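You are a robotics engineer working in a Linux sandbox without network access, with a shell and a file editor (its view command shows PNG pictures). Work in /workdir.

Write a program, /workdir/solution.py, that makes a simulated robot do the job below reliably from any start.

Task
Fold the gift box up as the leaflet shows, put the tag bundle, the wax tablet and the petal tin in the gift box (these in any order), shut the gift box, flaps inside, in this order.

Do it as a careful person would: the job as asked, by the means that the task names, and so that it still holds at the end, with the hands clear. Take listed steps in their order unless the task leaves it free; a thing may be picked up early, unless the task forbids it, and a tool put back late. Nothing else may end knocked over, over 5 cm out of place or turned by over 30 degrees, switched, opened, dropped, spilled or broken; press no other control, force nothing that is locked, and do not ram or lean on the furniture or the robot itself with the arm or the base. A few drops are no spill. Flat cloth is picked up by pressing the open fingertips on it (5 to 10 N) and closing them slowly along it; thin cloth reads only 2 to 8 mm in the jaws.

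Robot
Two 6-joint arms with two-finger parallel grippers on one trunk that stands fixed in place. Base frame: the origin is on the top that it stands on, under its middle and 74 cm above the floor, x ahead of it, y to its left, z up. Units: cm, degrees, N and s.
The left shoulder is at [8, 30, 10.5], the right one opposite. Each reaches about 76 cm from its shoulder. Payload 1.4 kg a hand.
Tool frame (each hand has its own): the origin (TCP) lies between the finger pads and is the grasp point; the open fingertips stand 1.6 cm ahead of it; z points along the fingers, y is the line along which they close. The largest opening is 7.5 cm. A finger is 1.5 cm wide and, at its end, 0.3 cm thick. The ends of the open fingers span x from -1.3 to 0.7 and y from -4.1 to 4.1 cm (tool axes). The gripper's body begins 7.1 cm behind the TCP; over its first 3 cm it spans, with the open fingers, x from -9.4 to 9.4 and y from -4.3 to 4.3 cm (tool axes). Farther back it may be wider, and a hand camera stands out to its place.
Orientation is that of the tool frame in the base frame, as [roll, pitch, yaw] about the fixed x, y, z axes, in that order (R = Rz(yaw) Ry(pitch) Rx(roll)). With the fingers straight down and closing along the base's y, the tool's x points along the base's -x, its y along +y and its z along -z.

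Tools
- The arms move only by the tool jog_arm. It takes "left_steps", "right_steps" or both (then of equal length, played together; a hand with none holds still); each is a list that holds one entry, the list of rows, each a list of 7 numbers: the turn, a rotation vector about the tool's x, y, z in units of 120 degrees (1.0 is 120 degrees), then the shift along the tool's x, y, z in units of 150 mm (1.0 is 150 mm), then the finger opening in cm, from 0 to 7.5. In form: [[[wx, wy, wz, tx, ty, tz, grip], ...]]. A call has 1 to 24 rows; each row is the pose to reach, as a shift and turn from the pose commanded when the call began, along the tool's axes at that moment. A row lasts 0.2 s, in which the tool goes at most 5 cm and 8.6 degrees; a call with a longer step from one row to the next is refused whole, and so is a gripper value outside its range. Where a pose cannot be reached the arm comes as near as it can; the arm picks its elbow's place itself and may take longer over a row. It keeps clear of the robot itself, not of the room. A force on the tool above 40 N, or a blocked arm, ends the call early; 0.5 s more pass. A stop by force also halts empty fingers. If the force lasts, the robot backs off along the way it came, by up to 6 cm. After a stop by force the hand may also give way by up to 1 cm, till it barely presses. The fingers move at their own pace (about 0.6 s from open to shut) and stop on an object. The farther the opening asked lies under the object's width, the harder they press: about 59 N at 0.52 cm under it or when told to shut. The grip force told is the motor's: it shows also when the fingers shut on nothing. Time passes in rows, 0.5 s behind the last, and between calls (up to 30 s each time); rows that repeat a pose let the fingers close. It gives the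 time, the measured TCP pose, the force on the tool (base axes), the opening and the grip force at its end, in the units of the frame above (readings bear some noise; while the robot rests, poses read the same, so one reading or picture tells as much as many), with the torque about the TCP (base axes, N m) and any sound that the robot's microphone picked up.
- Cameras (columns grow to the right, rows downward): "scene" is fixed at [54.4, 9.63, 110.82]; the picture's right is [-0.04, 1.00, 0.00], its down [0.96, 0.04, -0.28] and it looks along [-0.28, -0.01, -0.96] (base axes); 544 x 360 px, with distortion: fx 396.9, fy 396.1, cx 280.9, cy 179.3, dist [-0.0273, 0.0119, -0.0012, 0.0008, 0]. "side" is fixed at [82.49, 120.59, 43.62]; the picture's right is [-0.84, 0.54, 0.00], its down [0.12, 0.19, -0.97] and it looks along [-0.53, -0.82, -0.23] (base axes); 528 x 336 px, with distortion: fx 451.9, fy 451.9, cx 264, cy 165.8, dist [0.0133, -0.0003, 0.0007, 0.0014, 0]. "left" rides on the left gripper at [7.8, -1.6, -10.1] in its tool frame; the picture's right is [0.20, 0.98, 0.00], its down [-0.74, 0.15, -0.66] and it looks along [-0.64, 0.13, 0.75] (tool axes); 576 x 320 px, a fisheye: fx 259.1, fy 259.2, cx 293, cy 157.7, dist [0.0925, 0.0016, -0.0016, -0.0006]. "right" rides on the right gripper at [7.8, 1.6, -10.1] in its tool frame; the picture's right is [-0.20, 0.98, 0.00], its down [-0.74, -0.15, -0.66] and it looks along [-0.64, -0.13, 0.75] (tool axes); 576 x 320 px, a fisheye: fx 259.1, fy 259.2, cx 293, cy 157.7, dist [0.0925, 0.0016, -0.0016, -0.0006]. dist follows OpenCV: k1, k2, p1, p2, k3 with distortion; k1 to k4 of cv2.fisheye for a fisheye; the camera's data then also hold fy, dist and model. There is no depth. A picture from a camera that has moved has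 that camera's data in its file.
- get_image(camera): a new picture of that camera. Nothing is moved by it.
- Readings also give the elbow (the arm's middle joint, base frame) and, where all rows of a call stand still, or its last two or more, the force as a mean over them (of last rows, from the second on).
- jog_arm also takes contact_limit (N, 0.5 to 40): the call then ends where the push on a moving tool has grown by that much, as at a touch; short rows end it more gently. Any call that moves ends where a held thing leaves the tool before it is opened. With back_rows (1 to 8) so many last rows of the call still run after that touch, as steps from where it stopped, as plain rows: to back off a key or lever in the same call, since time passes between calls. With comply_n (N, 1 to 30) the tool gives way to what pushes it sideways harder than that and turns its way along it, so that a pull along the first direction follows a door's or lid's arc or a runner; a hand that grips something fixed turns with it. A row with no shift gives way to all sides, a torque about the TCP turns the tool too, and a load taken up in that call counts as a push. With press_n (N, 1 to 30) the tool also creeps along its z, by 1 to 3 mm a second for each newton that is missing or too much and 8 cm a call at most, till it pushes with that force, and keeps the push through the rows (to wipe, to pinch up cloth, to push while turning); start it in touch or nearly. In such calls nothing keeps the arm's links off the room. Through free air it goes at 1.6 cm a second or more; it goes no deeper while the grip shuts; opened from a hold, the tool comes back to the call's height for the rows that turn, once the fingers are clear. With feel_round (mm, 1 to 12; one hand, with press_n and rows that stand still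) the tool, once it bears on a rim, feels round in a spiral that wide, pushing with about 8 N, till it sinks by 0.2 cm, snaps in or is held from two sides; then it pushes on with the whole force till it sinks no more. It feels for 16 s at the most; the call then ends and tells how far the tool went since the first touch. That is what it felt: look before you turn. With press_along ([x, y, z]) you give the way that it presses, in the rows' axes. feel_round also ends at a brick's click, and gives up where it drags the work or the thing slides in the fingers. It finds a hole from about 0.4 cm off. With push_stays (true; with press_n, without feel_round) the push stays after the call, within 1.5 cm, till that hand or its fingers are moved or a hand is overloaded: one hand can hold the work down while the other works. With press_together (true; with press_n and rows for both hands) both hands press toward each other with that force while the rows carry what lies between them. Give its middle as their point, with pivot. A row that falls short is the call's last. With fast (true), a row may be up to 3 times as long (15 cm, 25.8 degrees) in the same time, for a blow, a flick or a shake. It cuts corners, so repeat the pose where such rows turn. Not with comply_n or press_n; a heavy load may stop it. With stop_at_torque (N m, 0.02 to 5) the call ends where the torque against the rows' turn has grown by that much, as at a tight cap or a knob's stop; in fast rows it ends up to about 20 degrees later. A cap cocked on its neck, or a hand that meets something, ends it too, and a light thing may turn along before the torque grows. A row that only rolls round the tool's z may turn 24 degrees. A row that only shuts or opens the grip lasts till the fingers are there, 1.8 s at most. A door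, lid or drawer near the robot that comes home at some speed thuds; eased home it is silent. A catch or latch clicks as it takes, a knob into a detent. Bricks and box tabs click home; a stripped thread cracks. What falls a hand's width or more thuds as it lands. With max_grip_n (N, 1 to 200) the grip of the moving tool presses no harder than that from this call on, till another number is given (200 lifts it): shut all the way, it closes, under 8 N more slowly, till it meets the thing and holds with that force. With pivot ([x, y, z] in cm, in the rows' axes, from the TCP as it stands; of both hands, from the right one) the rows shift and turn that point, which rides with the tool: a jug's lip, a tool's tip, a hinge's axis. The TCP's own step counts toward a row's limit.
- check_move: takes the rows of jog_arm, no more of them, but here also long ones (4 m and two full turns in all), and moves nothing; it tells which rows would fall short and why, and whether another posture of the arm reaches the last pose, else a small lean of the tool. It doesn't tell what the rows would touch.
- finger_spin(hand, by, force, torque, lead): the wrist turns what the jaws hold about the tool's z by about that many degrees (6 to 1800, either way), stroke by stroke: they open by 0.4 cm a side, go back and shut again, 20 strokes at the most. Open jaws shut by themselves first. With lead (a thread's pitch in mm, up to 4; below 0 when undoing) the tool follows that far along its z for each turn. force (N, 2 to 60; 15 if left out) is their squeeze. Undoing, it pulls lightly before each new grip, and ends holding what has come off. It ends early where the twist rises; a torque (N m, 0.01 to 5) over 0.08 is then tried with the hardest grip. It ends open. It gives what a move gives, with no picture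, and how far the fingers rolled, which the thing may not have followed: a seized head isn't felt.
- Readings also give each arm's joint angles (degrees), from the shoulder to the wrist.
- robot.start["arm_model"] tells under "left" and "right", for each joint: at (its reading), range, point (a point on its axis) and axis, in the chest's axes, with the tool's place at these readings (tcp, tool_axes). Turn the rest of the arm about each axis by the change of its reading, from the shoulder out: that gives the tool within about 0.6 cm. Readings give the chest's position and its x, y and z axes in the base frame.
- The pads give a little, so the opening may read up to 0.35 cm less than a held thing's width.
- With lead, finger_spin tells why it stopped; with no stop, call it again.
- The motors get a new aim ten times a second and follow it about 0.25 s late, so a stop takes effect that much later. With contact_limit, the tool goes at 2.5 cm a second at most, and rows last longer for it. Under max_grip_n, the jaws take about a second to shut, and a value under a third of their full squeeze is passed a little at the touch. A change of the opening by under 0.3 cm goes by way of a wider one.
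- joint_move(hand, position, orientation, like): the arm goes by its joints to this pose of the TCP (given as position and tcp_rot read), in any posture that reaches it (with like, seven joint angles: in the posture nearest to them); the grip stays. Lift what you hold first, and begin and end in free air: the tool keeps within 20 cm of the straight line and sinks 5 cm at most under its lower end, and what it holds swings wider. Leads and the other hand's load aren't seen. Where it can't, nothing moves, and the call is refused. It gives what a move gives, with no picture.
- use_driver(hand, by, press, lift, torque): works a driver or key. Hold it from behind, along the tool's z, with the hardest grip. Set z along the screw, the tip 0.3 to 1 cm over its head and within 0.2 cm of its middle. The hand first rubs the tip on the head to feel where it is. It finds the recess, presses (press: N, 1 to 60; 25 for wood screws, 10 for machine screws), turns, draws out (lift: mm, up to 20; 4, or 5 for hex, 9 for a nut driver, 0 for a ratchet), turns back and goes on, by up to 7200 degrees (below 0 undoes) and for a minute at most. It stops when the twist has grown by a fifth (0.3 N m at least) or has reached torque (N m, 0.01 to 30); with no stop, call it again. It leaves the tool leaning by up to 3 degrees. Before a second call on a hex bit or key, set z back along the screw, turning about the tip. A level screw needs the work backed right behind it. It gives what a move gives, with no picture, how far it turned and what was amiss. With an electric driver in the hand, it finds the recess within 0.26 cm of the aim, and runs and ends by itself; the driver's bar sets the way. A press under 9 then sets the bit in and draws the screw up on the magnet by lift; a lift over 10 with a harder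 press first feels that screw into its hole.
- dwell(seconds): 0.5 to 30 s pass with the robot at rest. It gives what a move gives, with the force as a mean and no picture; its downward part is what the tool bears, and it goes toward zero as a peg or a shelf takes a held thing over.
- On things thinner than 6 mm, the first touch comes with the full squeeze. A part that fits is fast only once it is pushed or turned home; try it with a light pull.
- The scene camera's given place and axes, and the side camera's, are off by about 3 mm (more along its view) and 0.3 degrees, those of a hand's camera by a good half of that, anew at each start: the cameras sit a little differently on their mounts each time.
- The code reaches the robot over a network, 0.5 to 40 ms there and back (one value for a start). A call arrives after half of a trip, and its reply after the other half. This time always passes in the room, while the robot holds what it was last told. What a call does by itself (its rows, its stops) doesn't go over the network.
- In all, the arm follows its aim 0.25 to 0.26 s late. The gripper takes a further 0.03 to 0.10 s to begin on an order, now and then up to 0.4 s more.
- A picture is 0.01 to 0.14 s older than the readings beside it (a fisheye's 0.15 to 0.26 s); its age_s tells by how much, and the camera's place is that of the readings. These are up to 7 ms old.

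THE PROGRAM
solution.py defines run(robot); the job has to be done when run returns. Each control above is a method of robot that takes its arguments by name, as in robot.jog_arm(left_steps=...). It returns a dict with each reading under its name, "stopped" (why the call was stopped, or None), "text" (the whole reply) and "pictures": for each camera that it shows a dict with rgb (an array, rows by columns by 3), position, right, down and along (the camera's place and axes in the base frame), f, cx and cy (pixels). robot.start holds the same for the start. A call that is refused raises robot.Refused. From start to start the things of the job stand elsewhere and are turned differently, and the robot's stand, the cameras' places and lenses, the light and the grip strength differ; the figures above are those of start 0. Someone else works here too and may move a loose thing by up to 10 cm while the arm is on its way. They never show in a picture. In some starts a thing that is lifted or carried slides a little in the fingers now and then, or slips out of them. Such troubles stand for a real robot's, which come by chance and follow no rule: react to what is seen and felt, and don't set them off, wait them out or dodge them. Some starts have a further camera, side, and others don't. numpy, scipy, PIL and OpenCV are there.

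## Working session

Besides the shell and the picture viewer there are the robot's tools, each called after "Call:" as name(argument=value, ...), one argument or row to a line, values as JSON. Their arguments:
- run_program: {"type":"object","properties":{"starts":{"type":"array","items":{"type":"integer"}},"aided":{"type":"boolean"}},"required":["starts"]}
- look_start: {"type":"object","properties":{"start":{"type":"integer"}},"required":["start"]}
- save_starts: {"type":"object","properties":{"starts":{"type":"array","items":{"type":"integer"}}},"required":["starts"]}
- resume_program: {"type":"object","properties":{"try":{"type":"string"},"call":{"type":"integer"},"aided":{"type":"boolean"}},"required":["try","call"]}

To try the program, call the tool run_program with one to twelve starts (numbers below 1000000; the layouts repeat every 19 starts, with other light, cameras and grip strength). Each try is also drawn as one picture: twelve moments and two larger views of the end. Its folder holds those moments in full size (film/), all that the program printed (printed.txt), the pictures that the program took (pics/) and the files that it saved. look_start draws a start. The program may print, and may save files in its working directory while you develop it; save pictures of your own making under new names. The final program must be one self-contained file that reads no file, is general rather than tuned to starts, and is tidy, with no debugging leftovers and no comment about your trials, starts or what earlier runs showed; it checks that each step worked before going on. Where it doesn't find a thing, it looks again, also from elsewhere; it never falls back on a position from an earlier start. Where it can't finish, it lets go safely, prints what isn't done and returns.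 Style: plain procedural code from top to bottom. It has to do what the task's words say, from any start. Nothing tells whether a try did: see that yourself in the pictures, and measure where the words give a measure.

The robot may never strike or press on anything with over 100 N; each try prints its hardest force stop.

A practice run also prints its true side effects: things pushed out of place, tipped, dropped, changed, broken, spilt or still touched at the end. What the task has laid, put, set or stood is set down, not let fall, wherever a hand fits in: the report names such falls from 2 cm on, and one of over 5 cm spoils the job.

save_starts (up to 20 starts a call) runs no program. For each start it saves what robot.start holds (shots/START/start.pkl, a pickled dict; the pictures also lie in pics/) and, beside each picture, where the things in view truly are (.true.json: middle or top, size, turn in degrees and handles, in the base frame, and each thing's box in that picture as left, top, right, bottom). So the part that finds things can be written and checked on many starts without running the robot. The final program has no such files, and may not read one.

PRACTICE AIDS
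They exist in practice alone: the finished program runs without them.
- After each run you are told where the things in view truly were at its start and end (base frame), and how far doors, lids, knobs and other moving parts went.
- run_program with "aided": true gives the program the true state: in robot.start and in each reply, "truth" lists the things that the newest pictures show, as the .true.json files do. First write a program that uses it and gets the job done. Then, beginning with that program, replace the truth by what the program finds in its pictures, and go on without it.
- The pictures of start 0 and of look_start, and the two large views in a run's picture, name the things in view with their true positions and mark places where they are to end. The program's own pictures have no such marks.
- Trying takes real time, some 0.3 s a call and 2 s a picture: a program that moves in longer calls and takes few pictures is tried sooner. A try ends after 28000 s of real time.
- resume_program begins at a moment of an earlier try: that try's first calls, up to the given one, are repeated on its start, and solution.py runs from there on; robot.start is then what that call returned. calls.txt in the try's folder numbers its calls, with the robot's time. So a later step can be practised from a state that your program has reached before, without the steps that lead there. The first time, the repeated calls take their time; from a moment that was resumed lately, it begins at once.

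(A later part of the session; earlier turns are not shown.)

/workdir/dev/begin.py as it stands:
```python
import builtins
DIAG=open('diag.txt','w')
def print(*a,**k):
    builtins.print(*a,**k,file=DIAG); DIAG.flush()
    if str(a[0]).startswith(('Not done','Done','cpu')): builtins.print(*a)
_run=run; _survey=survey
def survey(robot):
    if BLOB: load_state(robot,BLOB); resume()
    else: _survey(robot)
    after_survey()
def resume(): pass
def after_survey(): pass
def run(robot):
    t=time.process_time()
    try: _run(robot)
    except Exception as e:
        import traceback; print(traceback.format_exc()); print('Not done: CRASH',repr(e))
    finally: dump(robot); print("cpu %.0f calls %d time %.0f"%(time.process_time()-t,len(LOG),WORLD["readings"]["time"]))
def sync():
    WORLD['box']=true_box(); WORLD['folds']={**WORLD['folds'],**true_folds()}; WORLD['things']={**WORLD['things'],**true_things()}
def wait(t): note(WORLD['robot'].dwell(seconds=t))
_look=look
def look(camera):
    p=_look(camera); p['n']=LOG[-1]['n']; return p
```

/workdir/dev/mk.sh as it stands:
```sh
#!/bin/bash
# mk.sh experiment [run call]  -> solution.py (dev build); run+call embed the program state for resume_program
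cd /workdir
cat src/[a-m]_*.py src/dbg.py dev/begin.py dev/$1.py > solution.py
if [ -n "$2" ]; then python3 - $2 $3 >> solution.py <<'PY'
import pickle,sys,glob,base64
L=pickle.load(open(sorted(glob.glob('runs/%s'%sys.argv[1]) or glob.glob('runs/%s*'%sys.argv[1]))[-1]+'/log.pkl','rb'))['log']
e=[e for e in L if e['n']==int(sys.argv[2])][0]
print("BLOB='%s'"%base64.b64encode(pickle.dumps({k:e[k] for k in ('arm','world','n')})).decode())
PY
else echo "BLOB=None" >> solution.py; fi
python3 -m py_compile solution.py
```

Call:
run_program(
  starts=[0,2,5,7,11,13],
  aided=true,
)

```text
start 0: the program ran to its end; ended at 240 s after 97 calls; force stops 0; side effects: none; picture: runs/058_start0/film.png
truly, at the start (base frame, cm): gift box middle [18.3, 0.5, 0.2], turned 89.0 degrees; tag bundle middle [12.6, -19.4, 0.8], turned -97.0 degrees; gift box inside top [18.2, 0.5, 0.3], turned 89.0 degrees; wax tablet middle [27.2, -32.1, 0.8], turned 33.0 degrees; petal tin middle [31.2, 24.4, 0.9], turned -63.0 degrees; gift box right front ear middle [27.2, 11.7, 0.2], turned to -0.0 degrees (shut 90.0, open 0.0); gift box left front ear middle [26.8, -10.9, 0.2], turned to -0.0 degrees (shut 90.0, open 0.0); gift box right side middle [18.5, 11.8, 0.2], turned to 0.0 degrees (shut 90.0, open 0.0); gift box left side middle [18.1, -10.8, 0.2], turned to 0.0 degrees (shut 90.0, open 0.0); gift box inner wall middle [31.7, 0.3, 0.2], turned to 0.0 degrees (shut 90.0, open 0.0); gift box wall top middle [29.2, 0.3, 0.2], turned to -0.0 degrees (shut 90.0, open 0.0); gift box front wall middle [26.8, 0.4, 0.2], turned to -0.0 degrees (shut 90.0, open 0.0); gift box right back ear middle [10.2, 12.0, 0.2], turned to 0.0 degrees (shut 90.0, open 0.0); gift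 box left back ear middle [9.8, -10.6, 0.2], turned to 0.0 degrees (shut 90.0, open 0.0); gift box back wall middle [9.9, 0.7, 0.2], turned to -0.0 degrees (shut 90.0, open 0.0); gift box right lid wing middle [1.9, 11.1, 0.2], turned to 0.0 degrees (shut 90.0, open 0.0)
truly, at the end (base frame, cm): gift box middle [18.3, 0.5, 0.2], turned 89.0 degrees; tag bundle middle [29.8, -23.1, 0.8], turned -97.0 degrees; gift box inside top [18.2, 0.5, 0.3], turned 89.0 degrees; wax tablet middle [24.4, -32.1, 0.8], turned 34.0 degrees; petal tin middle [27.1, 31.7, 0.9], turned -63.0 degrees; gift box left front ear middle [26.8, -10.9, 0.2], turned to -0.0 degrees (shut 90.0, open 0.0); gift box right front ear middle [27.2, 11.7, 0.2], turned to -0.0 degrees (shut 90.0, open 0.0); gift box right side middle [18.5, 11.8, 0.2], turned to 0.0 degrees (shut 90.0, open 0.0); gift box left side middle [18.1, -10.8, 0.2], turned to 0.0 degrees (shut 90.0, open 0.0); gift box inner wall middle [31.7, 0.3, 0.2], turned to 0.0 degrees (shut 90.0, open 0.0); gift box wall top middle [29.2, 0.3, 0.2], turned to -0.0 degrees (shut 90.0, open 0.0); gift box front wall middle [26.8, 0.4, 0.2], turned to -0.0 degrees (shut 90.0, open 0.0); gift box right back ear middle [10.2, 12.0, 0.2], turned to 0.0 degrees (shut 90.0, open 0.0); gift box left back ear middle [9.8, -10.6, 0.2], turned to 0.0 degrees (shut 90.0, open 0.0)
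truly, parts that move: gift box right front ear turns from 90 (shut) to 0 (open) degrees: -0 at the start, -0 to -0 on the way, -0 at the end; gift box left front ear turns from 90 (shut) to 0 (open) degrees: -0 at the start, -0 to -0 on the way, -0 at the end; gift box right side turns from 90 (shut) to 0 (open) degrees: 0 at the start, 0 to 0 on the way, 0 at the end; gift box left side turns from 90 (shut) to 0 (open) degrees: 0 at the start, 0 to 0 on the way, 0 at the end; gift box inner wall turns from 90 (shut) to 0 (open) degrees: 0 at the start, 0 to 0 on the way, 0 at the end; gift box wall top turns from 90 (shut) to 0 (open) degrees: -0 at the start, -0 to -0 on the way, -0 at the end; gift box front wall turns from 90 (shut) to 0 (open) degrees: -0 at the start, -0 to -0 on the way, -0 at the end; gift box right back ear turns from 90 (shut) to 0 (open) degrees: 0 at the start, 0 to 0 on the way, 0 at the end
Not done: exp.
cpu 80 calls 97 time 240

start 2: the program ran to its end; ended at 237 s after 91 calls; force stops 0; side effects: none; picture: runs/058_start2/film.png
truly, at the start (base frame, cm): gift box middle [16.7, 13.4, 0.2], turned 93.0 degrees; tag bundle middle [22.4, -10.7, 0.8], turned -106.0 degrees; gift box inside top [16.6, 13.4, 0.3], turned 93.0 degrees; wax tablet middle [0.9, -9.8, 0.8], turned -106.0 degrees; petal tin middle [17.5, 41.4, 0.9], turned -114.0 degrees; gift box right front ear middle [24.8, 25.1, 0.2], turned to -0.0 degrees (shut 90.0, open 0.0); gift box inner wall middle [30.1, 14.0, 0.2], turned to -0.0 degrees (shut 90.0, open 0.0); gift box wall top middle [27.6, 13.9, 0.2], turned to -0.0 degrees (shut 90.0, open 0.0); gift box front wall middle [25.2, 13.8, 0.2], turned to -0.0 degrees (shut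 90.0, open 0.0); gift box right side middle [16.2, 24.7, 0.2], turned to 0.0 degrees (shut 90.0, open 0.0); gift box left front ear middle [25.9, 2.5, 0.2], turned to -0.0 degrees (shut 90.0, open 0.0); gift box right back ear middle [7.9, 24.3, 0.2], turned to 0.0 degrees (shut 90.0, open 0.0); gift box left side middle [17.3, 2.1, 0.2], turned to 0.0 degrees (shut 90.0, open 0.0); gift box back wall middle [8.3, 13.0, 0.2], turned to -0.0 degrees (shut 90.0, open 0.0); gift box right lid wing middle [-0.3, 22.9, 0.2], turned to 0.0 degrees (shut 90.0, open 0.0); gift box left back ear middle [8.9, 1.7, 0.2], turned to 0.0 degrees (shut 90.0, open 0.0)
truly, at the end (base frame, cm): gift box middle [16.7, 13.4, 0.2], turned 93.0 degrees; tag bundle middle [25.6, -19.5, 0.8], turned -106.0 degrees; gift box inside top [16.6, 13.4, 0.3], turned 93.0 degrees; wax tablet middle [15.5, -5.9, 0.8], turned -107.0 degrees; petal tin middle [25.2, 37.5, 0.9], turned -113.0 degrees; gift box right front ear middle [24.8, 25.1, 0.2], turned to -0.0 degrees (shut 90.0, open 0.0); gift box inner wall middle [30.1, 14.0, 0.2], turned to -0.0 degrees (shut 90.0, open 0.0); gift box wall top middle [27.6, 13.9, 0.2], turned to -0.0 degrees (shut 90.0, open 0.0); gift box front wall middle [25.2, 13.8, 0.2], turned to -0.0 degrees (shut 90.0, open 0.0); gift box right side middle [16.2, 24.7, 0.2], turned to 0.0 degrees (shut 90.0, open 0.0); gift box left front ear middle [25.9, 2.5, 0.2], turned to -0.0 degrees (shut 90.0, open 0.0); gift box right back ear middle [7.9, 24.3, 0.2], turned to 0.0 degrees (shut 90.0, open 0.0); gift box left side middle [17.3, 2.1, 0.2], turned to 0.0 degrees (shut 90.0, open 0.0); gift box back wall middle [8.3, 13.0, 0.2], turned to -0.0 degrees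 (shut 90.0, open 0.0)
truly, parts that move: gift box right front ear turns from 90 (shut) to 0 (open) degrees: -0 at the start, -0 to -0 on the way, -0 at the end; gift box inner wall turns from 90 (shut) to 0 (open) degrees: -0 at the start, -0 to -0 on the way, -0 at the end; gift box wall top turns from 90 (shut) to 0 (open) degrees: -0 at the start, -0 to -0 on the way, -0 at the end; gift box front wall turns from 90 (shut) to 0 (open) degrees: -0 at the start, -0 to -0 on the way, -0 at the end; gift box right side turns from 90 (shut) to 0 (open) degrees: 0 at the start, 0 to 0 on the way, 0 at the end; gift box left front ear turns from 90 (shut) to 0 (open) degrees: -0 at the start, -0 to -0 on the way, -0 at the end; gift box right back ear turns from 90 (shut) to 0 (open) degrees: 0 at the start, 0 to 0 on the way, 0 at the end; gift box left side turns from 90 (shut) to 0 (open) degrees: 0 at the start, 0 to 0 on the way, 0 at the end
Not done: exp.
cpu 81 calls 91 time 237

start 5: the program ran to its end; ended at 172 s after 68 calls; force stops 0; side effects: none; picture: runs/058_start5/film.png
truly, at the start (base frame, cm): gift box middle [18.8, 7.8, 0.2], turned 93.0 degrees; tag bundle middle [0.9, -14.5, 0.8], turned -157.0 degrees; gift box inside top [18.6, 7.8, 0.3], turned 93.0 degrees; wax tablet middle [25.7, -12.2, 0.8], turned 90.0 degrees; petal tin middle [24.8, 28.4, 0.9], turned 87.0 degrees; gift box right front ear middle [26.9, 19.4, 0.2], turned to -0.0 degrees (shut 90.0, open 0.0); gift box inner wall middle [32.1, 8.3, 0.2], turned to -0.0 degrees (shut 90.0, open 0.0); gift box wall top middle [29.7, 8.2, 0.2], turned to -0.0 degrees (shut 90.0, open 0.0); gift box right side middle [18.3, 19.1, 0.2], turned to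 0.0 degrees (shut 90.0, open 0.0); gift box front wall middle [27.2, 8.1, 0.2], turned to -0.0 degrees (shut 90.0, open 0.0); gift box left front ear middle [27.9, -3.1, 0.2], turned to -0.0 degrees (shut 90.0, open 0.0); gift box right back ear middle [9.9, 18.7, 0.2], turned to 0.0 degrees (shut 90.0, open 0.0); gift box left side middle [19.3, -3.5, 0.2], turned to 0.0 degrees (shut 90.0, open 0.0); gift box back wall middle [10.3, 7.4, 0.2], turned to -0.0 degrees (shut 90.0, open 0.0); gift box left back ear middle [10.9, -3.9, 0.2], turned to 0.0 degrees (shut 90.0, open 0.0); gift box right lid wing middle [1.7, 17.3, 0.2], turned to 0.0 degrees (shut 90.0, open 0.0)
truly, at the end (base frame, cm): gift box middle [18.8, 7.8, 0.2], turned 93.0 degrees; tag bundle middle [6.1, -12.8, 0.8], turned -156.0 degrees; gift box inside top [18.6, 7.8, 0.3], turned 93.0 degrees; wax tablet middle [21.3, -14.3, 0.8], turned 90.0 degrees; petal tin middle [24.8, 28.4, 0.9], turned 87.0 degrees; gift box right front ear middle [26.9, 19.4, 0.2], turned to -0.0 degrees (shut 90.0, open 0.0); gift box inner wall middle [32.1, 8.3, 0.2], turned to -0.0 degrees (shut 90.0, open 0.0); gift box wall top middle [29.7, 8.2, 0.2], turned to -0.0 degrees (shut 90.0, open 0.0); gift box right side middle [18.3, 19.1, 0.2], turned to 0.0 degrees (shut 90.0, open 0.0); gift box front wall middle [27.2, 8.1, 0.2], turned to -0.0 degrees (shut 90.0, open 0.0); gift box left front ear middle [27.9, -3.1, 0.2], turned to -0.0 degrees (shut 90.0, open 0.0); gift box right back ear middle [9.9, 18.7, 0.2], turned to 0.0 degrees (shut 90.0, open 0.0); gift box left side middle [19.3, -3.5, 0.2], turned to 0.0 degrees (shut 90.0, open 0.0); gift box back wall middle [10.3, 7.4, 0.2], turned to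 -0.0 degrees (shut 90.0, open 0.0); gift box left back ear middle [10.9, -3.9, 0.2], turned to 0.0 degrees (shut 90.0, open 0.0)
truly, parts that move: gift box right front ear turns from 90 (shut) to 0 (open) degrees: -0 at the start, -0 to -0 on the way, -0 at the end; gift box inner wall turns from 90 (shut) to 0 (open) degrees: -0 at the start, -0 to -0 on the way, -0 at the end; gift box wall top turns from 90 (shut) to 0 (open) degrees: -0 at the start, -0 to -0 on the way, -0 at the end; gift box right side turns from 90 (shut) to 0 (open) degrees: 0 at the start, 0 to 0 on the way, 0 at the end; gift box front wall turns from 90 (shut) to 0 (open) degrees: -0 at the start, -0 to -0 on the way, -0 at the end; gift box left front ear turns from 90 (shut) to 0 (open) degrees: -0 at the start, -0 to -0 on the way, -0 at the end; gift box right back ear turns from 90 (shut) to 0 (open) degrees: 0 at the start, 0 to 0 on the way, 0 at the end; gift box left side turns from 90 (shut) to 0 (open) degrees: 0 at the start, 0 to 0 on the way, 0 at the end
Not done: exp.
cpu 112 calls 68 time 172

start 7: the program ran to its end; ended at 326 s after 116 calls; force stops 0; side effects: none; picture: runs/058_start7/film.png
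truly, at the start (base frame, cm): gift box middle [20.1, -8.2, 0.2], turned 94.0 degrees; tag bundle middle [2.4, -47.6, 0.8], turned 89.0 degrees; gift box inside top [19.9, -8.2, 0.3], turned 94.0 degrees; wax tablet middle [18.2, -39.2, 0.8], turned -31.0 degrees; petal tin middle [16.9, 18.8, 0.9], turned 73.0 degrees; gift box left front ear middle [29.5, -18.8, 0.2], turned to -0.0 degrees (shut 90.0, open 0.0); gift box left side middle [20.8, -19.4, 0.2], turned to 0.0 degrees (shut 90.0, open 0.0); gift box inner wall middle [33.4, -7.2, 0.2], turned to -0.0 degrees (shut 90.0, open 0.0); gift box wall top middle [30.9, -7.4, 0.2], turned to -0.0 degrees (shut 90.0, open 0.0); gift box front wall middle [28.5, -7.6, 0.2], turned to -0.0 degrees (shut 90.0, open 0.0); gift box right front ear middle [27.9, 3.7, 0.2], turned to -0.0 degrees (shut 90.0, open 0.0); gift box left back ear middle [12.5, -20.0, 0.2], turned to 0.0 degrees (shut 90.0, open 0.0); gift box right side middle [19.3, 3.1, 0.2], turned to 0.0 degrees (shut 90.0, open 0.0); gift box back wall middle [11.7, -8.7, 0.2], turned to -0.0 degrees (shut 90.0, open 0.0); gift box left lid wing middle [4.2, -19.6, 0.2], turned to 0.0 degrees (shut 90.0, open 0.0); gift box right back ear middle [10.9, 2.5, 0.2], turned to 0.0 degrees (shut 90.0, open 0.0)
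truly, at the end (base frame, cm): gift box middle [20.1, -8.2, 0.2], turned 94.0 degrees; tag bundle middle [24.9, -44.5, 0.8], turned 91.0 degrees; gift box inside top [19.9, -8.2, 0.3], turned 94.0 degrees; wax tablet middle [25.9, -28.6, 0.8], turned -29.0 degrees; petal tin middle [25.1, 22.2, 0.9], turned 72.0 degrees; gift box left front ear middle [29.5, -18.8, 0.2], turned to -0.0 degrees (shut 90.0, open 0.0); gift box left side middle [20.8, -19.4, 0.2], turned to 0.0 degrees (shut 90.0, open 0.0); gift box inner wall middle [33.4, -7.2, 0.2], turned to -0.0 degrees (shut 90.0, open 0.0); gift box wall top middle [30.9, -7.4, 0.2], turned to -0.0 degrees (shut 90.0, open 0.0); gift box front wall middle [28.5, -7.6, 0.2], turned to -0.0 degrees (shut 90.0, open 0.0); gift box right front ear middle [27.9, 3.7, 0.2], turned to -0.0 degrees (shut 90.0, open 0.0); gift box left back ear middle [12.5, -20.0, 0.2], turned to 0.0 degrees (shut 90.0, open 0.0); gift box right side middle [19.3, 3.1, 0.2], turned to 0.0 degrees (shut 90.0, open 0.0); gift box back wall middle [11.7, -8.7, 0.2], turned to -0.0 degrees (shut 90.0, open 0.0); gift box left lid wing middle [4.2, -19.6, 0.2], turned to 0.0 degrees (shut 90.0, open 0.0); gift box right back ear middle [10.9, 2.5, 0.2], turned to 0.0 degrees (shut 90.0, open 0.0)
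truly, parts that move: gift box left front ear turns from 90 (shut) to 0 (open) degrees: -0 at the start, -0 to -0 on the way, -0 at the end; gift box left side turns from 90 (shut) to 0 (open) degrees: 0 at the start, 0 to 0 on the way, 0 at the end; gift box inner wall turns from 90 (shut) to 0 (open) degrees: -0 at the start, -0 to -0 on the way, -0 at the end; gift box wall top turns from 90 (shut) to 0 (open) degrees: -0 at the start, -0 to -0 on the way, -0 at the end; gift box front wall turns from 90 (shut) to 0 (open) degrees: -0 at the start, -0 to -0 on the way, -0 at the end; gift box right front ear turns from 90 (shut) to 0 (open) degrees: -0 at the start, -0 to -0 on the way, -0 at the end; gift box left back ear turns from 90 (shut) to 0 (open) degrees: 0 at the start, 0 to 0 on the way, 0 at the end; gift box right side turns from 90 (shut) to 0 (open) degrees: 0 at the start, 0 to 0 on the way, 0 at the end
Not done: exp.
cpu 251 calls 116 time 326

start 11: the program ran to its end; ended at 209 s after 82 calls; force stops 0; side effects: none; picture: runs/058_start11/film.png
truly, at the start (base frame, cm): gift box middle [20.6, 9.5, 0.2], turned 82.0 degrees; tag bundle middle [14.6, -21.1, 0.8], turned -28.0 degrees; gift box inside top [20.5, 9.5, 0.3], turned 82.0 degrees; wax tablet middle [24.2, -16.4, 0.8], turned 177.0 degrees; petal tin middle [22.1, 30.1, 0.9], turned -129.0 degrees; gift box right front ear middle [30.7, 19.5, 0.2], turned to -0.0 degrees (shut 90.0, open 0.0); gift box right side middle [22.2, 20.7, 0.2], turned to 0.0 degrees (shut 90.0, open 0.0); gift box inner wall middle [33.9, 7.7, 0.2], turned to -0.0 degrees (shut 90.0, open 0.0); gift box wall top middle [31.4, 8.0, 0.2], turned to -0.0 degrees (shut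 90.0, open 0.0); gift box front wall middle [29.0, 8.3, 0.2], turned to -0.0 degrees (shut 90.0, open 0.0); gift box right back ear middle [13.9, 21.8, 0.2], turned to 0.0 degrees (shut 90.0, open 0.0); gift box left front ear middle [27.7, -2.9, 0.2], turned to -0.0 degrees (shut 90.0, open 0.0); gift box back wall middle [12.3, 10.6, 0.2], turned to -0.0 degrees (shut 90.0, open 0.0); gift box left side middle [19.1, -1.7, 0.2], turned to 0.0 degrees (shut 90.0, open 0.0); gift box right lid wing middle [5.6, 21.9, 0.2], turned to 0.0 degrees (shut 90.0, open 0.0); gift box lid middle [4.4, 11.7, 0.2], turned to -0.0 degrees (shut 90.0, open 0.0)
truly, at the end (base frame, cm): gift box middle [20.6, 9.5, 0.2], turned 82.0 degrees; tag bundle middle [20.8, -12.3, 0.8], turned -29.0 degrees; gift box inside top [20.5, 9.5, 0.3], turned 82.0 degrees; wax tablet middle [25.4, -25.2, 0.8], turned 176.0 degrees; petal tin middle [24.9, 30.7, 0.9], turned -129.0 degrees; gift box right front ear middle [30.7, 19.5, 0.2], turned to -0.0 degrees (shut 90.0, open 0.0); gift box right side middle [22.2, 20.7, 0.2], turned to 0.0 degrees (shut 90.0, open 0.0); gift box inner wall middle [33.9, 7.7, 0.2], turned to -0.0 degrees (shut 90.0, open 0.0); gift box wall top middle [31.4, 8.0, 0.2], turned to -0.0 degrees (shut 90.0, open 0.0); gift box front wall middle [29.0, 8.3, 0.2], turned to -0.0 degrees (shut 90.0, open 0.0); gift box right back ear middle [13.9, 21.8, 0.2], turned to 0.0 degrees (shut 90.0, open 0.0); gift box left front ear middle [27.7, -2.9, 0.2], turned to -0.0 degrees (shut 90.0, open 0.0); gift box back wall middle [12.3, 10.6, 0.2], turned to -0.0 degrees (shut 90.0, open 0.0); gift box left side middle [19.1, -1.7, 0.2], turned to 0.0 degrees (shut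 90.0, open 0.0); gift box right lid wing middle [5.6, 21.9, 0.2], turned to 0.0 degrees (shut 90.0, open 0.0); gift box lid middle [4.4, 11.7, 0.2], turned to -0.0 degrees (shut 90.0, open 0.0)
truly, parts that move: gift box right front ear turns from 90 (shut) to 0 (open) degrees: -0 at the start, -0 to -0 on the way, -0 at the end; gift box right side turns from 90 (shut) to 0 (open) degrees: 0 at the start, 0 to 0 on the way, 0 at the end; gift box inner wall turns from 90 (shut) to 0 (open) degrees: -0 at the start, -0 to -0 on the way, -0 at the end; gift box wall top turns from 90 (shut) to 0 (open) degrees: -0 at the start, -0 to -0 on the way, -0 at the end; gift box front wall turns from 90 (shut) to 0 (open) degrees: -0 at the start, -0 to -0 on the way, -0 at the end; gift box right back ear turns from 90 (shut) to 0 (open) degrees: 0 at the start, 0 to 0 on the way, 0 at the end; gift box left front ear turns from 90 (shut) to 0 (open) degrees: -0 at the start, -0 to -0 on the way, -0 at the end; gift box back wall turns from 90 (shut) to 0 (open) degrees: -0 at the start, -0 to -0 on the way, -0 at the end
Not done: exp.
cpu 98 calls 82 time 209

start 13: the program ran to its end; ended at 234 s after 93 calls; force stops 0; side effects: none; picture: runs/058_start13/film.png
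truly, at the start (base frame, cm): gift box middle [15.8, -12.0, 0.2], turned 86.0 degrees; tag bundle middle [6.2, -45.0, 0.8], turned -109.0 degrees; gift box inside top [15.6, -11.9, 0.3], turned 86.0 degrees; wax tablet middle [19.0, -43.2, 0.8], turned -172.0 degrees; petal tin middle [21.8, 8.9, 0.9], turned -160.0 degrees; gift box left front ear middle [23.5, -23.9, 0.2], turned to -0.0 degrees (shut 90.0, open 0.0); gift box inner wall middle [29.1, -13.0, 0.2], turned to -0.0 degrees (shut 90.0, open 0.0); gift box wall top middle [26.6, -12.8, 0.2], turned to -0.0 degrees (shut 90.0, open 0.0); gift box front wall middle [24.2, -12.6, 0.2], turned to -0.0 degrees (shut 90.0, open 0.0); gift box left side middle [14.9, -23.2, 0.2], turned to 0.0 degrees (shut 90.0, open 0.0); gift box right front ear middle [25.2, -1.4, 0.2], turned to -0.0 degrees (shut 90.0, open 0.0); gift box left back ear middle [6.6, -22.6, 0.2], turned to 0.0 degrees (shut 90.0, open 0.0); gift box right side middle [16.6, -0.7, 0.2], turned to 0.0 degrees (shut 90.0, open 0.0); gift box back wall middle [7.4, -11.3, 0.2], turned to -0.0 degrees (shut 90.0, open 0.0); gift box left lid wing middle [-1.6, -20.9, 0.2], turned to 0.0 degrees (shut 90.0, open 0.0); gift box right back ear middle [8.3, -0.1, 0.2], turned to 0.0 degrees (shut 90.0, open 0.0)
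truly, at the end (base frame, cm): gift box middle [15.8, -12.0, 0.2], turned 86.0 degrees; tag bundle middle [17.6, -45.6, 0.8], turned -107.0 degrees; gift box inside top [15.6, -11.9, 0.3], turned 86.0 degrees; wax tablet middle [24.7, -36.2, 0.8], turned -170.0 degrees; petal tin middle [25.2, 17.1, 0.9], turned -156.0 degrees; gift box left front ear middle [23.5, -23.9, 0.2], turned to -0.0 degrees (shut 90.0, open 0.0); gift box inner wall middle [29.1, -13.0, 0.2], turned to -0.0 degrees (shut 90.0, open 0.0); gift box wall top middle [26.6, -12.8, 0.2], turned to -0.0 degrees (shut 90.0, open 0.0); gift box front wall middle [24.2, -12.6, 0.2], turned to -0.0 degrees (shut 90.0, open 0.0); gift box left side middle [14.9, -23.2, 0.2], turned to 0.0 degrees (shut 90.0, open 0.0); gift box right front ear middle [25.2, -1.4, 0.2], turned to -0.0 degrees (shut 90.0, open 0.0); gift box left back ear middle [6.6, -22.6, 0.2], turned to 0.0 degrees (shut 90.0, open 0.0); gift box right side middle [16.6, -0.7, 0.2], turned to 0.0 degrees (shut 90.0, open 0.0); gift box back wall middle [7.4, -11.3, 0.2], turned to -0.0 degrees (shut 90.0, open 0.0)
truly, parts that move: gift box left front ear turns from 90 (shut) to 0 (open) degrees: -0 at the start, -0 to -0 on the way, -0 at the end; gift box inner wall turns from 90 (shut) to 0 (open) degrees: -0 at the start, -0 to -0 on the way, -0 at the end; gift box wall top turns from 90 (shut) to 0 (open) degrees: -0 at the start, -0 to -0 on the way, -0 at the end; gift box front wall turns from 90 (shut) to 0 (open) degrees: -0 at the start, -0 to -0 on the way, -0 at the end; gift box left side turns from 90 (shut) to 0 (open) degrees: 0 at the start, 0 to 0 on the way, 0 at the end; gift box right front ear turns from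 90 (shut) to 0 (open) degrees: -0 at the start, -0 to -0 on the way, -0 at the end; gift box left back ear turns from 90 (shut) to 0 (open) degrees: 0 at the start, 0 to 0 on the way, 0 at the end; gift box right side turns from 90 (shut) to 0 (open) degrees: 0 at the start, 0 to 0 on the way, 0 at the end
Not done: exp.
cpu 90 calls 93 time 234
```

```bash
cd /workdir; for d in runs/058*; do echo $d; grep -hE 'SLIDE|stopped|short|Error' $d/diag.txt | cut -c1-150; done; grep -c ok /tmp/f3.txt; grep -v ok /tmp/f3.txt | cut -c1-150
```

```text
runs/058_start0
SLIDE tag True [ 12.6 -19.4] way 13.2 touch [-0.3  0.1] lean -0.16 0.07 miss 0.1 0.1 turn -0 tilt 0
SLIDE wax True [ 27.2 -32.1] way 3.3 touch [0.4 0.4] lean 0.12 -0.13 miss -0.2 -0.2 turn 0 tilt 0
SLIDE pet True [31.2 24.4] way 3.3 touch [-0.1 -0.5] lean -0.46 -0.19 miss -0.2 -0.4 turn -1 tilt 0
SLIDE tag True [ 25.8 -19.1] way 5.9 touch [-0.4  0.3] lean 0.05 0.17 miss -0.2 -0.0 turn -0 tilt 0
SLIDE wax True [ 30.3 -32.2] way 6.1 touch [-0.  -0.4] lean -0.13 0.12 miss -0.2 0.1 turn 1 tilt 0
SLIDE pet True [30.8 27.5] way 5.9 touch [ 0.1 -0.5] lean -0.50 0.01 miss -0.3 -0.4 turn 1 tilt 0
runs/058_start11
SLIDE tag True [ 14.6 -21.1] way 8.9 touch [-0.4 -0.4] lean -0.02 0.17 miss -0.2 -0.2 turn -1 tilt 0
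SLIDE pet True [22.1 30.1] way 3.4 touch [-0.2 -0.5] lean 0.16 0.08 miss -0.5 -0.1 turn -0 tilt 0
SLIDE wax True [ 24.2 -16.4] way 3.4 touch [-0.5 -0.2] lean -0.12 0.12 miss -0.1 -0.3 turn -1 tilt 0
SLIDE none petal tin [24.88 30.91]
SLIDE tag True [ 14.9 -12.5] way 6.1 touch [-0.1  0.3] lean -0.17 0.05 miss -0.2 0.2 turn 0 tilt 0
SLIDE wax True [ 25.7 -19.3] way 6.0 touch [-0.4  0. ] lean -0.16 0.06 miss -0.1 -0.3 turn 0 tilt 0
runs/058_start13
SLIDE tag True [  6.2 -45. ] way 6.0 touch [-0.4  0.2] lean -0.14 0.10 miss -0.0 -0.5 turn 1 tilt 0
SLIDE wax True [ 19.  -43.2] way 6.0 touch [ 0.1 -0.4] lean 0.09 -0.15 miss 0.2 -0.5 turn -0 tilt 0
SLIDE pet True [21.8  8.9] way 3.6 touch [0.4 0.1] lean -0.50 -0.00 miss -0.3 0.2 turn 2 tilt 0
SLIDE tag True [ 11.9 -46.8] way 6.1 touch [-0.2 -0.2] lean -0.10 -0.14 miss -0.3 -0.3 turn 1 tilt 0
SLIDE wax True [ 25.1 -42.1] way 6.2 touch [ 0.2 -0.1] lean -0.48 -0.15 miss -0.2 0.3 turn 2 tilt 0
SLIDE pet True [21.8 12.2] way 6.1 touch [ 0.3 -0.1] lean -0.42 -0.28 miss -0.2 -0.4 turn 2 tilt 0
runs/058_start2
SLIDE wax True [ 0.9 -9.8] way 8.9 touch [-0.5 -0.3] lean -0.16 -0.08 miss 0.1 0.6 turn -0 tilt 0
SLIDE pet True [17.5 41.4] way 5.5 touch [-0.8 -0.4] lean 0.06 0.16 miss -0.2 -0.2 turn 0 tilt 0
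SLIDE tag True [ 22.4 -10.7] way 3.6 touch [-0.2  0.3] lean 0.06 0.16 miss -0.3 -0.2 turn -0 tilt 0
SLIDE wax True [ 9.9 -9.4] way 6.1 touch [ 0.2 -0.5] lean -0.12 0.13 miss 0.4 0.7 turn -1 tilt 0
SLIDE pet True [22.7 42.8] way 5.7 touch [-0.9 -0. ] lean -0.04 0.17 miss 0.2 0.1 turn 1 tilt 0
SLIDE tag True [ 23.9 -13.6] way 5.9 touch [-0.4  0.4] lean -0.16 0.06 miss 0.2 0.2 turn -0 tilt 0
runs/058_start5
SLIDE tag True [  0.9 -14.5] way 6.2 touch [-0.2 -0.2] lean -0.42 -0.08 miss -0.7 0.1 turn 1 tilt 0
SLIDE none petal tin [25.   28.25]
SLIDE wax True [ 25.7 -12.2] way 6.1 touch [ 0.2 -0.3] lean -0.17 0.02 miss -0.0 -0.0 turn 0 tilt 0
SLIDE none tag bundle [  6.3 -12.7]
SLIDE none petal tin [25.   28.25]
SLIDE wax True [ 25.5 -18.2] way 6.1 touch [-0.   0.3] lean 0.16 -0.07 miss -0.4 0.0 turn 0 tilt 0
runs/058_start7
SLIDE tag True [  2.4 -47.6] way 18.1 touch [0.3 0.4] lean -0.03 -0.17 miss -0.2 0.5 turn 1 tilt 0
SLIDE wax True [ 18.2 -39.2] way 8.9 touch [-0.3  0.5] lean -0.06 -0.16 miss 0.1 -0.3 turn 1 tilt 0
SLIDE pet True [16.9 18.8] way 6.4 touch [-0.   0.2] lean 0.11 0.14 miss -0.9 0.2 turn 0 tilt 0
SLIDE tag True [ 20.3 -47.5] way 6.2 touch [0.1 0.2] lean -0.25 -0.44 miss -0.7 0.4 turn 1 tilt 0
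SLIDE wax True [ 26.  -34.7] way 5.7 touch [-0.7 -0.2] lean -0.05 -0.17 miss 0.4 -0.1 turn 1 tilt 0
SLIDE pet True [22.2 17.4] way 5.7 touch [-0.1  0.8] lean -0.02 -0.17 miss -0.1 0.2 turn -1 tilt 0
9
OK  0 tag [  5.7 -20.1] 345s box(20 -7 -85); slide tag 5.8(3 -15); box(22 -3 -120); put tag 3.9
OK  14 pet [21.9 10.6] 67s slide pet 0.9(24 19); box(23 4 82); put pet 0.8
OK  1 pet [ 8.9 17.3] 25s slide pet 2.1(21 14); box(20 -7 0); put pet 1.1
OK  0 pet [23.4 25.8] 11s slide tag 1.8(25 -23); box(23 4 82); put pet 0.7
OK  3 pet [0.7 8.9] 8s slide pet 1.4(9 11); box(22 -3 -120); put pet 1.0
OK  9 pet [19.4 28.7] 27s lift pet 1.1(24 21); lift tag 3.5(20 -22); box(20 0 0); put pet 0.9
OK  0 pet [23.  28.3] 5s lift pet 0.6(29 28); box(22 -5 -65); put pet 0.8
OK  11 pet [15.2 31. ] 9s slide pet 2.1(24 31); box(22 -5 -65); put pet 1.8
OK  11 pet [16.2 27.7] 9s slide pet 1.6(25 28); box(22 -5 -65); put pet 1.5
```

```bash
cd /workdir; dev/mk.sh all
```

```text
(no output)
```

Call:
run_program(
  starts=[40,42,43,48,49,50,51,52,53,54,55,56],
  aided=true,
)

```text
start 40: the program ran to its end; ended at 1492 s after 503 calls; force stops 1, the hardest at 40 N; side effects: none; picture: runs/059_start40/film.png
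truly, at the start (base frame, cm): gift box middle [16.7, 13.4, 0.2], turned 93.0 degrees; tag bundle middle [22.4, -10.7, 0.8], turned -106.0 degrees; gift box inside top [16.6, 13.4, 0.3], turned 93.0 degrees; wax tablet middle [0.9, -9.8, 0.8], turned -106.0 degrees; petal tin middle [17.5, 41.4, 0.9], turned -114.0 degrees; gift box right front ear middle [24.8, 25.1, 0.2], turned to -0.0 degrees (shut 90.0, open 0.0); gift box inner wall middle [30.1, 14.0, 0.2], turned to -0.0 degrees (shut 90.0, open 0.0); gift box wall top middle [27.6, 13.9, 0.2], turned to -0.0 degrees (shut 90.0, open 0.0); gift box front wall middle [25.2, 13.8, 0.2], turned to -0.0 degrees (shut 90.0, open 0.0); gift box right side middle [16.2, 24.7, 0.2], turned to 0.0 degrees (shut 90.0, open 0.0); gift box left front ear middle [25.9, 2.5, 0.2], turned to -0.0 degrees (shut 90.0, open 0.0); gift box right back ear middle [7.9, 24.3, 0.2], turned to 0.0 degrees (shut 90.0, open 0.0); gift box left side middle [17.3, 2.1, 0.2], turned to 0.0 degrees (shut 90.0, open 0.0); gift box back wall middle [8.3, 13.0, 0.2], turned to -0.0 degrees (shut 90.0, open 0.0); gift box right lid wing middle [-0.3, 22.9, 0.2], turned to 0.0 degrees (shut 90.0, open 0.0); gift box left back ear middle [8.9, 1.7, 0.2], turned to 0.0 degrees (shut 90.0, open 0.0)
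truly, at the end (base frame, cm): gift box middle [19.9, -11.9, 0.2], turned 5.0 degrees; tag bundle middle [24.8, -12.4, 1.1], turned 4.0 degrees; gift box inside top [19.9, -11.7, 0.3], turned 5.0 degrees; wax tablet middle [14.8, -12.0, 1.1], turned 4.0 degrees; petal tin middle [20.1, -11.3, 1.9], turned -69.0 degrees; gift box right front ear middle [26.8, -17.3, 2.3], turned to 89.6 degrees (shut 90.0, open 0.0); gift box wall top middle [20.4, -17.8, 4.5], turned to 76.2 degrees (shut 90.0, open 0.0); gift box right side middle [29.1, -11.2, 2.3], turned to 89.7 degrees (shut 90.0, open 0.0); gift box right lid wing middle [28.6, -10.7, 2.9], turned to 87.5 degrees (shut 90.0, open 0.0); gift box front wall middle [20.4, -18.1, 2.3], turned to 89.5 degrees (shut 90.0, open 0.0); gift box inner wall middle [20.4, -17.4, 2.5], turned to 102.6 degrees (shut 90.0, open 0.0); gift box lid flap middle [20.3, -17.0, 2.8], turned to 86.6 degrees (shut 90.0, open 0.0); gift box lid middle [19.9, -11.2, 4.5], turned to 92.9 degrees (shut 90.0, open 0.0); gift box right back ear middle [26.2, -5.4, 2.3], turned to 89.3 degrees (shut 90.0, open 0.0); gift box left front ear middle [14.0, -18.3, 2.3], turned to 89.6 degrees (shut 90.0, open 0.0); gift box back wall middle [19.4, -5.5, 2.3], turned to 87.0 degrees (shut 90.0, open 0.0)
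truly, parts that move: gift box right front ear turns from 90 (shut) to 0 (open) degrees: -0 at the start, -24.9 to 140.5 on the way, 89.6 at the end; gift box inner wall turns from 90 (shut) to 0 (open) degrees: -0 at the start, -0 to 109.8 on the way, 102.6 at the end; gift box wall top turns from 90 (shut) to 0 (open) degrees: -0 at the start, -0 to 98.8 on the way, 76.2 at the end; gift box front wall turns from 90 (shut) to 0 (open) degrees: -0 at the start, -0.1 to 91.3 on the way, 89.5 at the end; gift box right side turns from 90 (shut) to 0 (open) degrees: 0 at the start, 0 to 144.9 on the way, 89.7 at the end; gift box left front ear turns from 90 (shut) to 0 (open) degrees: -0 at the start, -13.3 to 140.1 on the way, 89.6 at the end; gift box right back ear turns from 90 (shut) to 0 (open) degrees: 0 at the start, -24.8 to 138.7 on the way, 89.3 at the end; gift box left side turns from 90 (shut) to 0 (open) degrees: 0 at the start, 0 to 140.7 on the way, 89.7 at the end
Done: the gift box is folded, packed and shut.
cpu 510 calls 503 time 1492

start 42: the program ran to its end; ended at 1532 s after 511 calls; force stops 1, the hardest at 40 N; side effects: none; picture: runs/059_start42/film.png
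truly, at the start (base frame, cm): gift box middle [21.1, -14.9, 0.2], turned 81.0 degrees; tag bundle middle [15.3, -48.8, 0.8], turned -97.0 degrees; gift box inside top [21.0, -14.9, 0.3], turned 81.0 degrees; wax tablet middle [22.0, -31.7, 0.8], turned 79.0 degrees; petal tin middle [16.4, 4.8, 0.9], turned 156.0 degrees; gift box left front ear middle [27.8, -27.4, 0.2], turned to -0.0 degrees (shut 90.0, open 0.0); gift box inner wall middle [34.3, -17.1, 0.2], turned to -0.0 degrees (shut 90.0, open 0.0); gift box wall top middle [31.9, -16.7, 0.2], turned to -0.0 degrees (shut 90.0, open 0.0); gift box front wall middle [29.5, -16.3, 0.2], turned to -0.0 degrees (shut 90.0, open 0.0); gift box left side middle [19.3, -26.1, 0.2], turned to 0.0 degrees (shut 90.0, open 0.0); gift box right front ear middle [31.5, -5.1, 0.2], turned to -0.0 degrees (shut 90.0, open 0.0); gift box left back ear middle [11.1, -24.7, 0.2], turned to 0.0 degrees (shut 90.0, open 0.0); gift box right side middle [23.0, -3.7, 0.2], turned to 0.0 degrees (shut 90.0, open 0.0); gift box back wall middle [12.8, -13.5, 0.2], turned to -0.0 degrees (shut 90.0, open 0.0); gift box right back ear middle [14.7, -2.4, 0.2], turned to 0.0 degrees (shut 90.0, open 0.0); gift box left lid wing middle [3.1, -22.3, 0.2], turned to 0.0 degrees (shut 90.0, open 0.0)
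truly, at the end (base frame, cm): gift box middle [23.5, -11.4, 0.2], turned 0.0 degrees; tag bundle middle [26.1, -11.1, 1.1], turned -170.0 degrees; gift box inside top [23.5, -11.2, 0.3], turned 0.0 degrees; wax tablet middle [17.0, -11.9, 1.1], turned 5.0 degrees; petal tin middle [21.1, -11.1, 1.9], turned 166.0 degrees; gift box right front ear middle [29.9, -17.3, 2.3], turned to 89.6 degrees (shut 90.0, open 0.0); gift box wall top middle [23.5, -17.4, 4.5], turned to 76.9 degrees (shut 90.0, open 0.0); gift box right lid wing middle [32.3, -11.0, 3.0], turned to 87.5 degrees (shut 90.0, open 0.0); gift box right side middle [32.6, -11.4, 2.3], turned to 89.7 degrees (shut 90.0, open 0.0); gift box front wall middle [23.5, -17.7, 2.3], turned to 89.5 degrees (shut 90.0, open 0.0); gift box lid flap middle [23.5, -16.5, 3.0], turned to 87.7 degrees (shut 90.0, open 0.0); gift box inner wall middle [23.5, -17.0, 2.5], turned to 101.9 degrees (shut 90.0, open 0.0); gift box lid middle [23.5, -10.7, 4.6], turned to 91.6 degrees (shut 90.0, open 0.0); gift box right back ear middle [30.2, -5.4, 2.3], turned to 89.3 degrees (shut 90.0, open 0.0); gift box left front ear middle [17.1, -17.4, 2.3], turned to 89.6 degrees (shut 90.0, open 0.0); gift box back wall middle [23.5, -5.0, 2.3], turned to 86.9 degrees (shut 90.0, open 0.0)
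truly, parts that move: gift box left front ear turns from 90 (shut) to 0 (open) degrees: -0 at the start, -11.1 to 140.3 on the way, 89.6 at the end; gift box inner wall turns from 90 (shut) to 0 (open) degrees: -0 at the start, -1.1 to 110.9 on the way, 101.9 at the end; gift box wall top turns from 90 (shut) to 0 (open) degrees: -0 at the start, -0 to 94.3 on the way, 76.9 at the end; gift box front wall turns from 90 (shut) to 0 (open) degrees: -0 at the start, -0.3 to 92.9 on the way, 89.5 at the end; gift box left side turns from 90 (shut) to 0 (open) degrees: 0 at the start, 0 to 139.7 on the way, 89.7 at the end; gift box right front ear turns from 90 (shut) to 0 (open) degrees: -0 at the start, -19 to 139.8 on the way, 89.6 at the end; gift box left back ear turns from 90 (shut) to 0 (open) degrees: 0 at the start, -11.1 to 140.1 on the way, 89.3 at the end; gift box right side turns from 90 (shut) to 0 (open) degrees: 0 at the start, 0 to 142.7 on the way, 89.7 at the end
Done: the gift box is folded, packed and shut.
cpu 564 calls 511 time 1532

start 43: the program ran to its end; ended at 1352 s after 443 calls; force stops 0; side effects: none; picture: runs/059_start43/film.png
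truly, at the start (base frame, cm): gift box middle [18.8, 7.8, 0.2], turned 93.0 degrees; tag bundle middle [0.9, -14.5, 0.8], turned -157.0 degrees; gift box inside top [18.6, 7.8, 0.3], turned 93.0 degrees; wax tablet middle [25.7, -12.2, 0.8], turned 90.0 degrees; petal tin middle [24.8, 28.4, 0.9], turned 87.0 degrees; gift box right front ear middle [26.9, 19.4, 0.2], turned to -0.0 degrees (shut 90.0, open 0.0); gift box inner wall middle [32.1, 8.3, 0.2], turned to -0.0 degrees (shut 90.0, open 0.0); gift box wall top middle [29.7, 8.2, 0.2], turned to -0.0 degrees (shut 90.0, open 0.0); gift box right side middle [18.3, 19.1, 0.2], turned to 0.0 degrees (shut 90.0, open 0.0); gift box front wall middle [27.2, 8.1, 0.2], turned to -0.0 degrees (shut 90.0, open 0.0); gift box left front ear middle [27.9, -3.1, 0.2], turned to -0.0 degrees (shut 90.0, open 0.0); gift box right back ear middle [9.9, 18.7, 0.2], turned to 0.0 degrees (shut 90.0, open 0.0); gift box left side middle [19.3, -3.5, 0.2], turned to 0.0 degrees (shut 90.0, open 0.0); gift box back wall middle [10.3, 7.4, 0.2], turned to -0.0 degrees (shut 90.0, open 0.0); gift box left back ear middle [10.9, -3.9, 0.2], turned to 0.0 degrees (shut 90.0, open 0.0); gift box right lid wing middle [1.7, 17.3, 0.2], turned to 0.0 degrees (shut 90.0, open 0.0)
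truly, at the end (base frame, cm): gift box middle [22.6, -9.0, 0.2], turned 2.0 degrees; tag bundle middle [4.9, -11.0, 0.8], turned -175.0 degrees; gift box inside top [22.6, -8.9, 0.3], turned 2.0 degrees; wax tablet middle [17.2, -9.3, 1.1], turned -179.0 degrees; petal tin middle [24.8, 28.4, 0.9], turned 87.0 degrees; gift box left side middle [13.4, -9.3, 2.3], turned to 88.4 degrees (shut 90.0, open 0.0); gift box lid flap middle [22.0, 11.9, 7.4], turned to 73.0 degrees (shut 90.0, open 0.0); gift box right lid wing middle [31.0, 6.6, 5.2], turned to 84.7 degrees (shut 90.0, open 0.0); gift box left back ear middle [15.7, -3.0, 2.4], turned to 83.0 degrees (shut 90.0, open 0.0); gift box left lid wing middle [13.4, 6.1, 5.2], turned to 85.7 degrees (shut 90.0, open 0.0); gift box left front ear middle [16.3, -15.2, 2.4], turned to 89.6 degrees (shut 90.0, open 0.0); gift box lid middle [22.2, 6.7, 3.7], turned to 0.1 degrees (shut 90.0, open 0.0); gift box back wall middle [22.4, -0.7, 0.9], turned to 20.3 degrees (shut 90.0, open 0.0); gift box wall top middle [22.8, -15.0, 4.5], turned to 78.4 degrees (shut 90.0, open 0.0); gift box inner wall middle [22.8, -14.6, 2.5], turned to 100.5 degrees (shut 90.0, open 0.0); gift box front wall middle [22.8, -15.3, 2.3], turned to 89.4 degrees (shut 90.0, open 0.0)
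truly, parts that move: gift box right front ear turns from 90 (shut) to 0 (open) degrees: -0 at the start, -14 to 139.6 on the way, 89.5 at the end; gift box inner wall turns from 90 (shut) to 0 (open) degrees: -0 at the start, -1.4 to 110.6 on the way, 100.5 at the end; gift box wall top turns from 90 (shut) to 0 (open) degrees: -0 at the start, -0 to 98.6 on the way, 78.4 at the end; gift box right side turns from 90 (shut) to 0 (open) degrees: 0 at the start, 0 to 141.1 on the way, 88.6 at the end; gift box front wall turns from 90 (shut) to 0 (open) degrees: -0 at the start, -0.1 to 93 on the way, 89.4 at the end; gift box left front ear turns from 90 (shut) to 0 (open) degrees: -0 at the start, -13.8 to 141 on the way, 89.6 at the end; gift box right back ear turns from 90 (shut) to 0 (open) degrees: 0 at the start, -14 to 140 on the way, 83.2 at the end; gift box left side turns from 90 (shut) to 0 (open) degrees: 0 at the start, 0 to 141 on the way, 88.4 at the end
Not done: could not put the tag bundle in.
cpu 495 calls 443 time 1352

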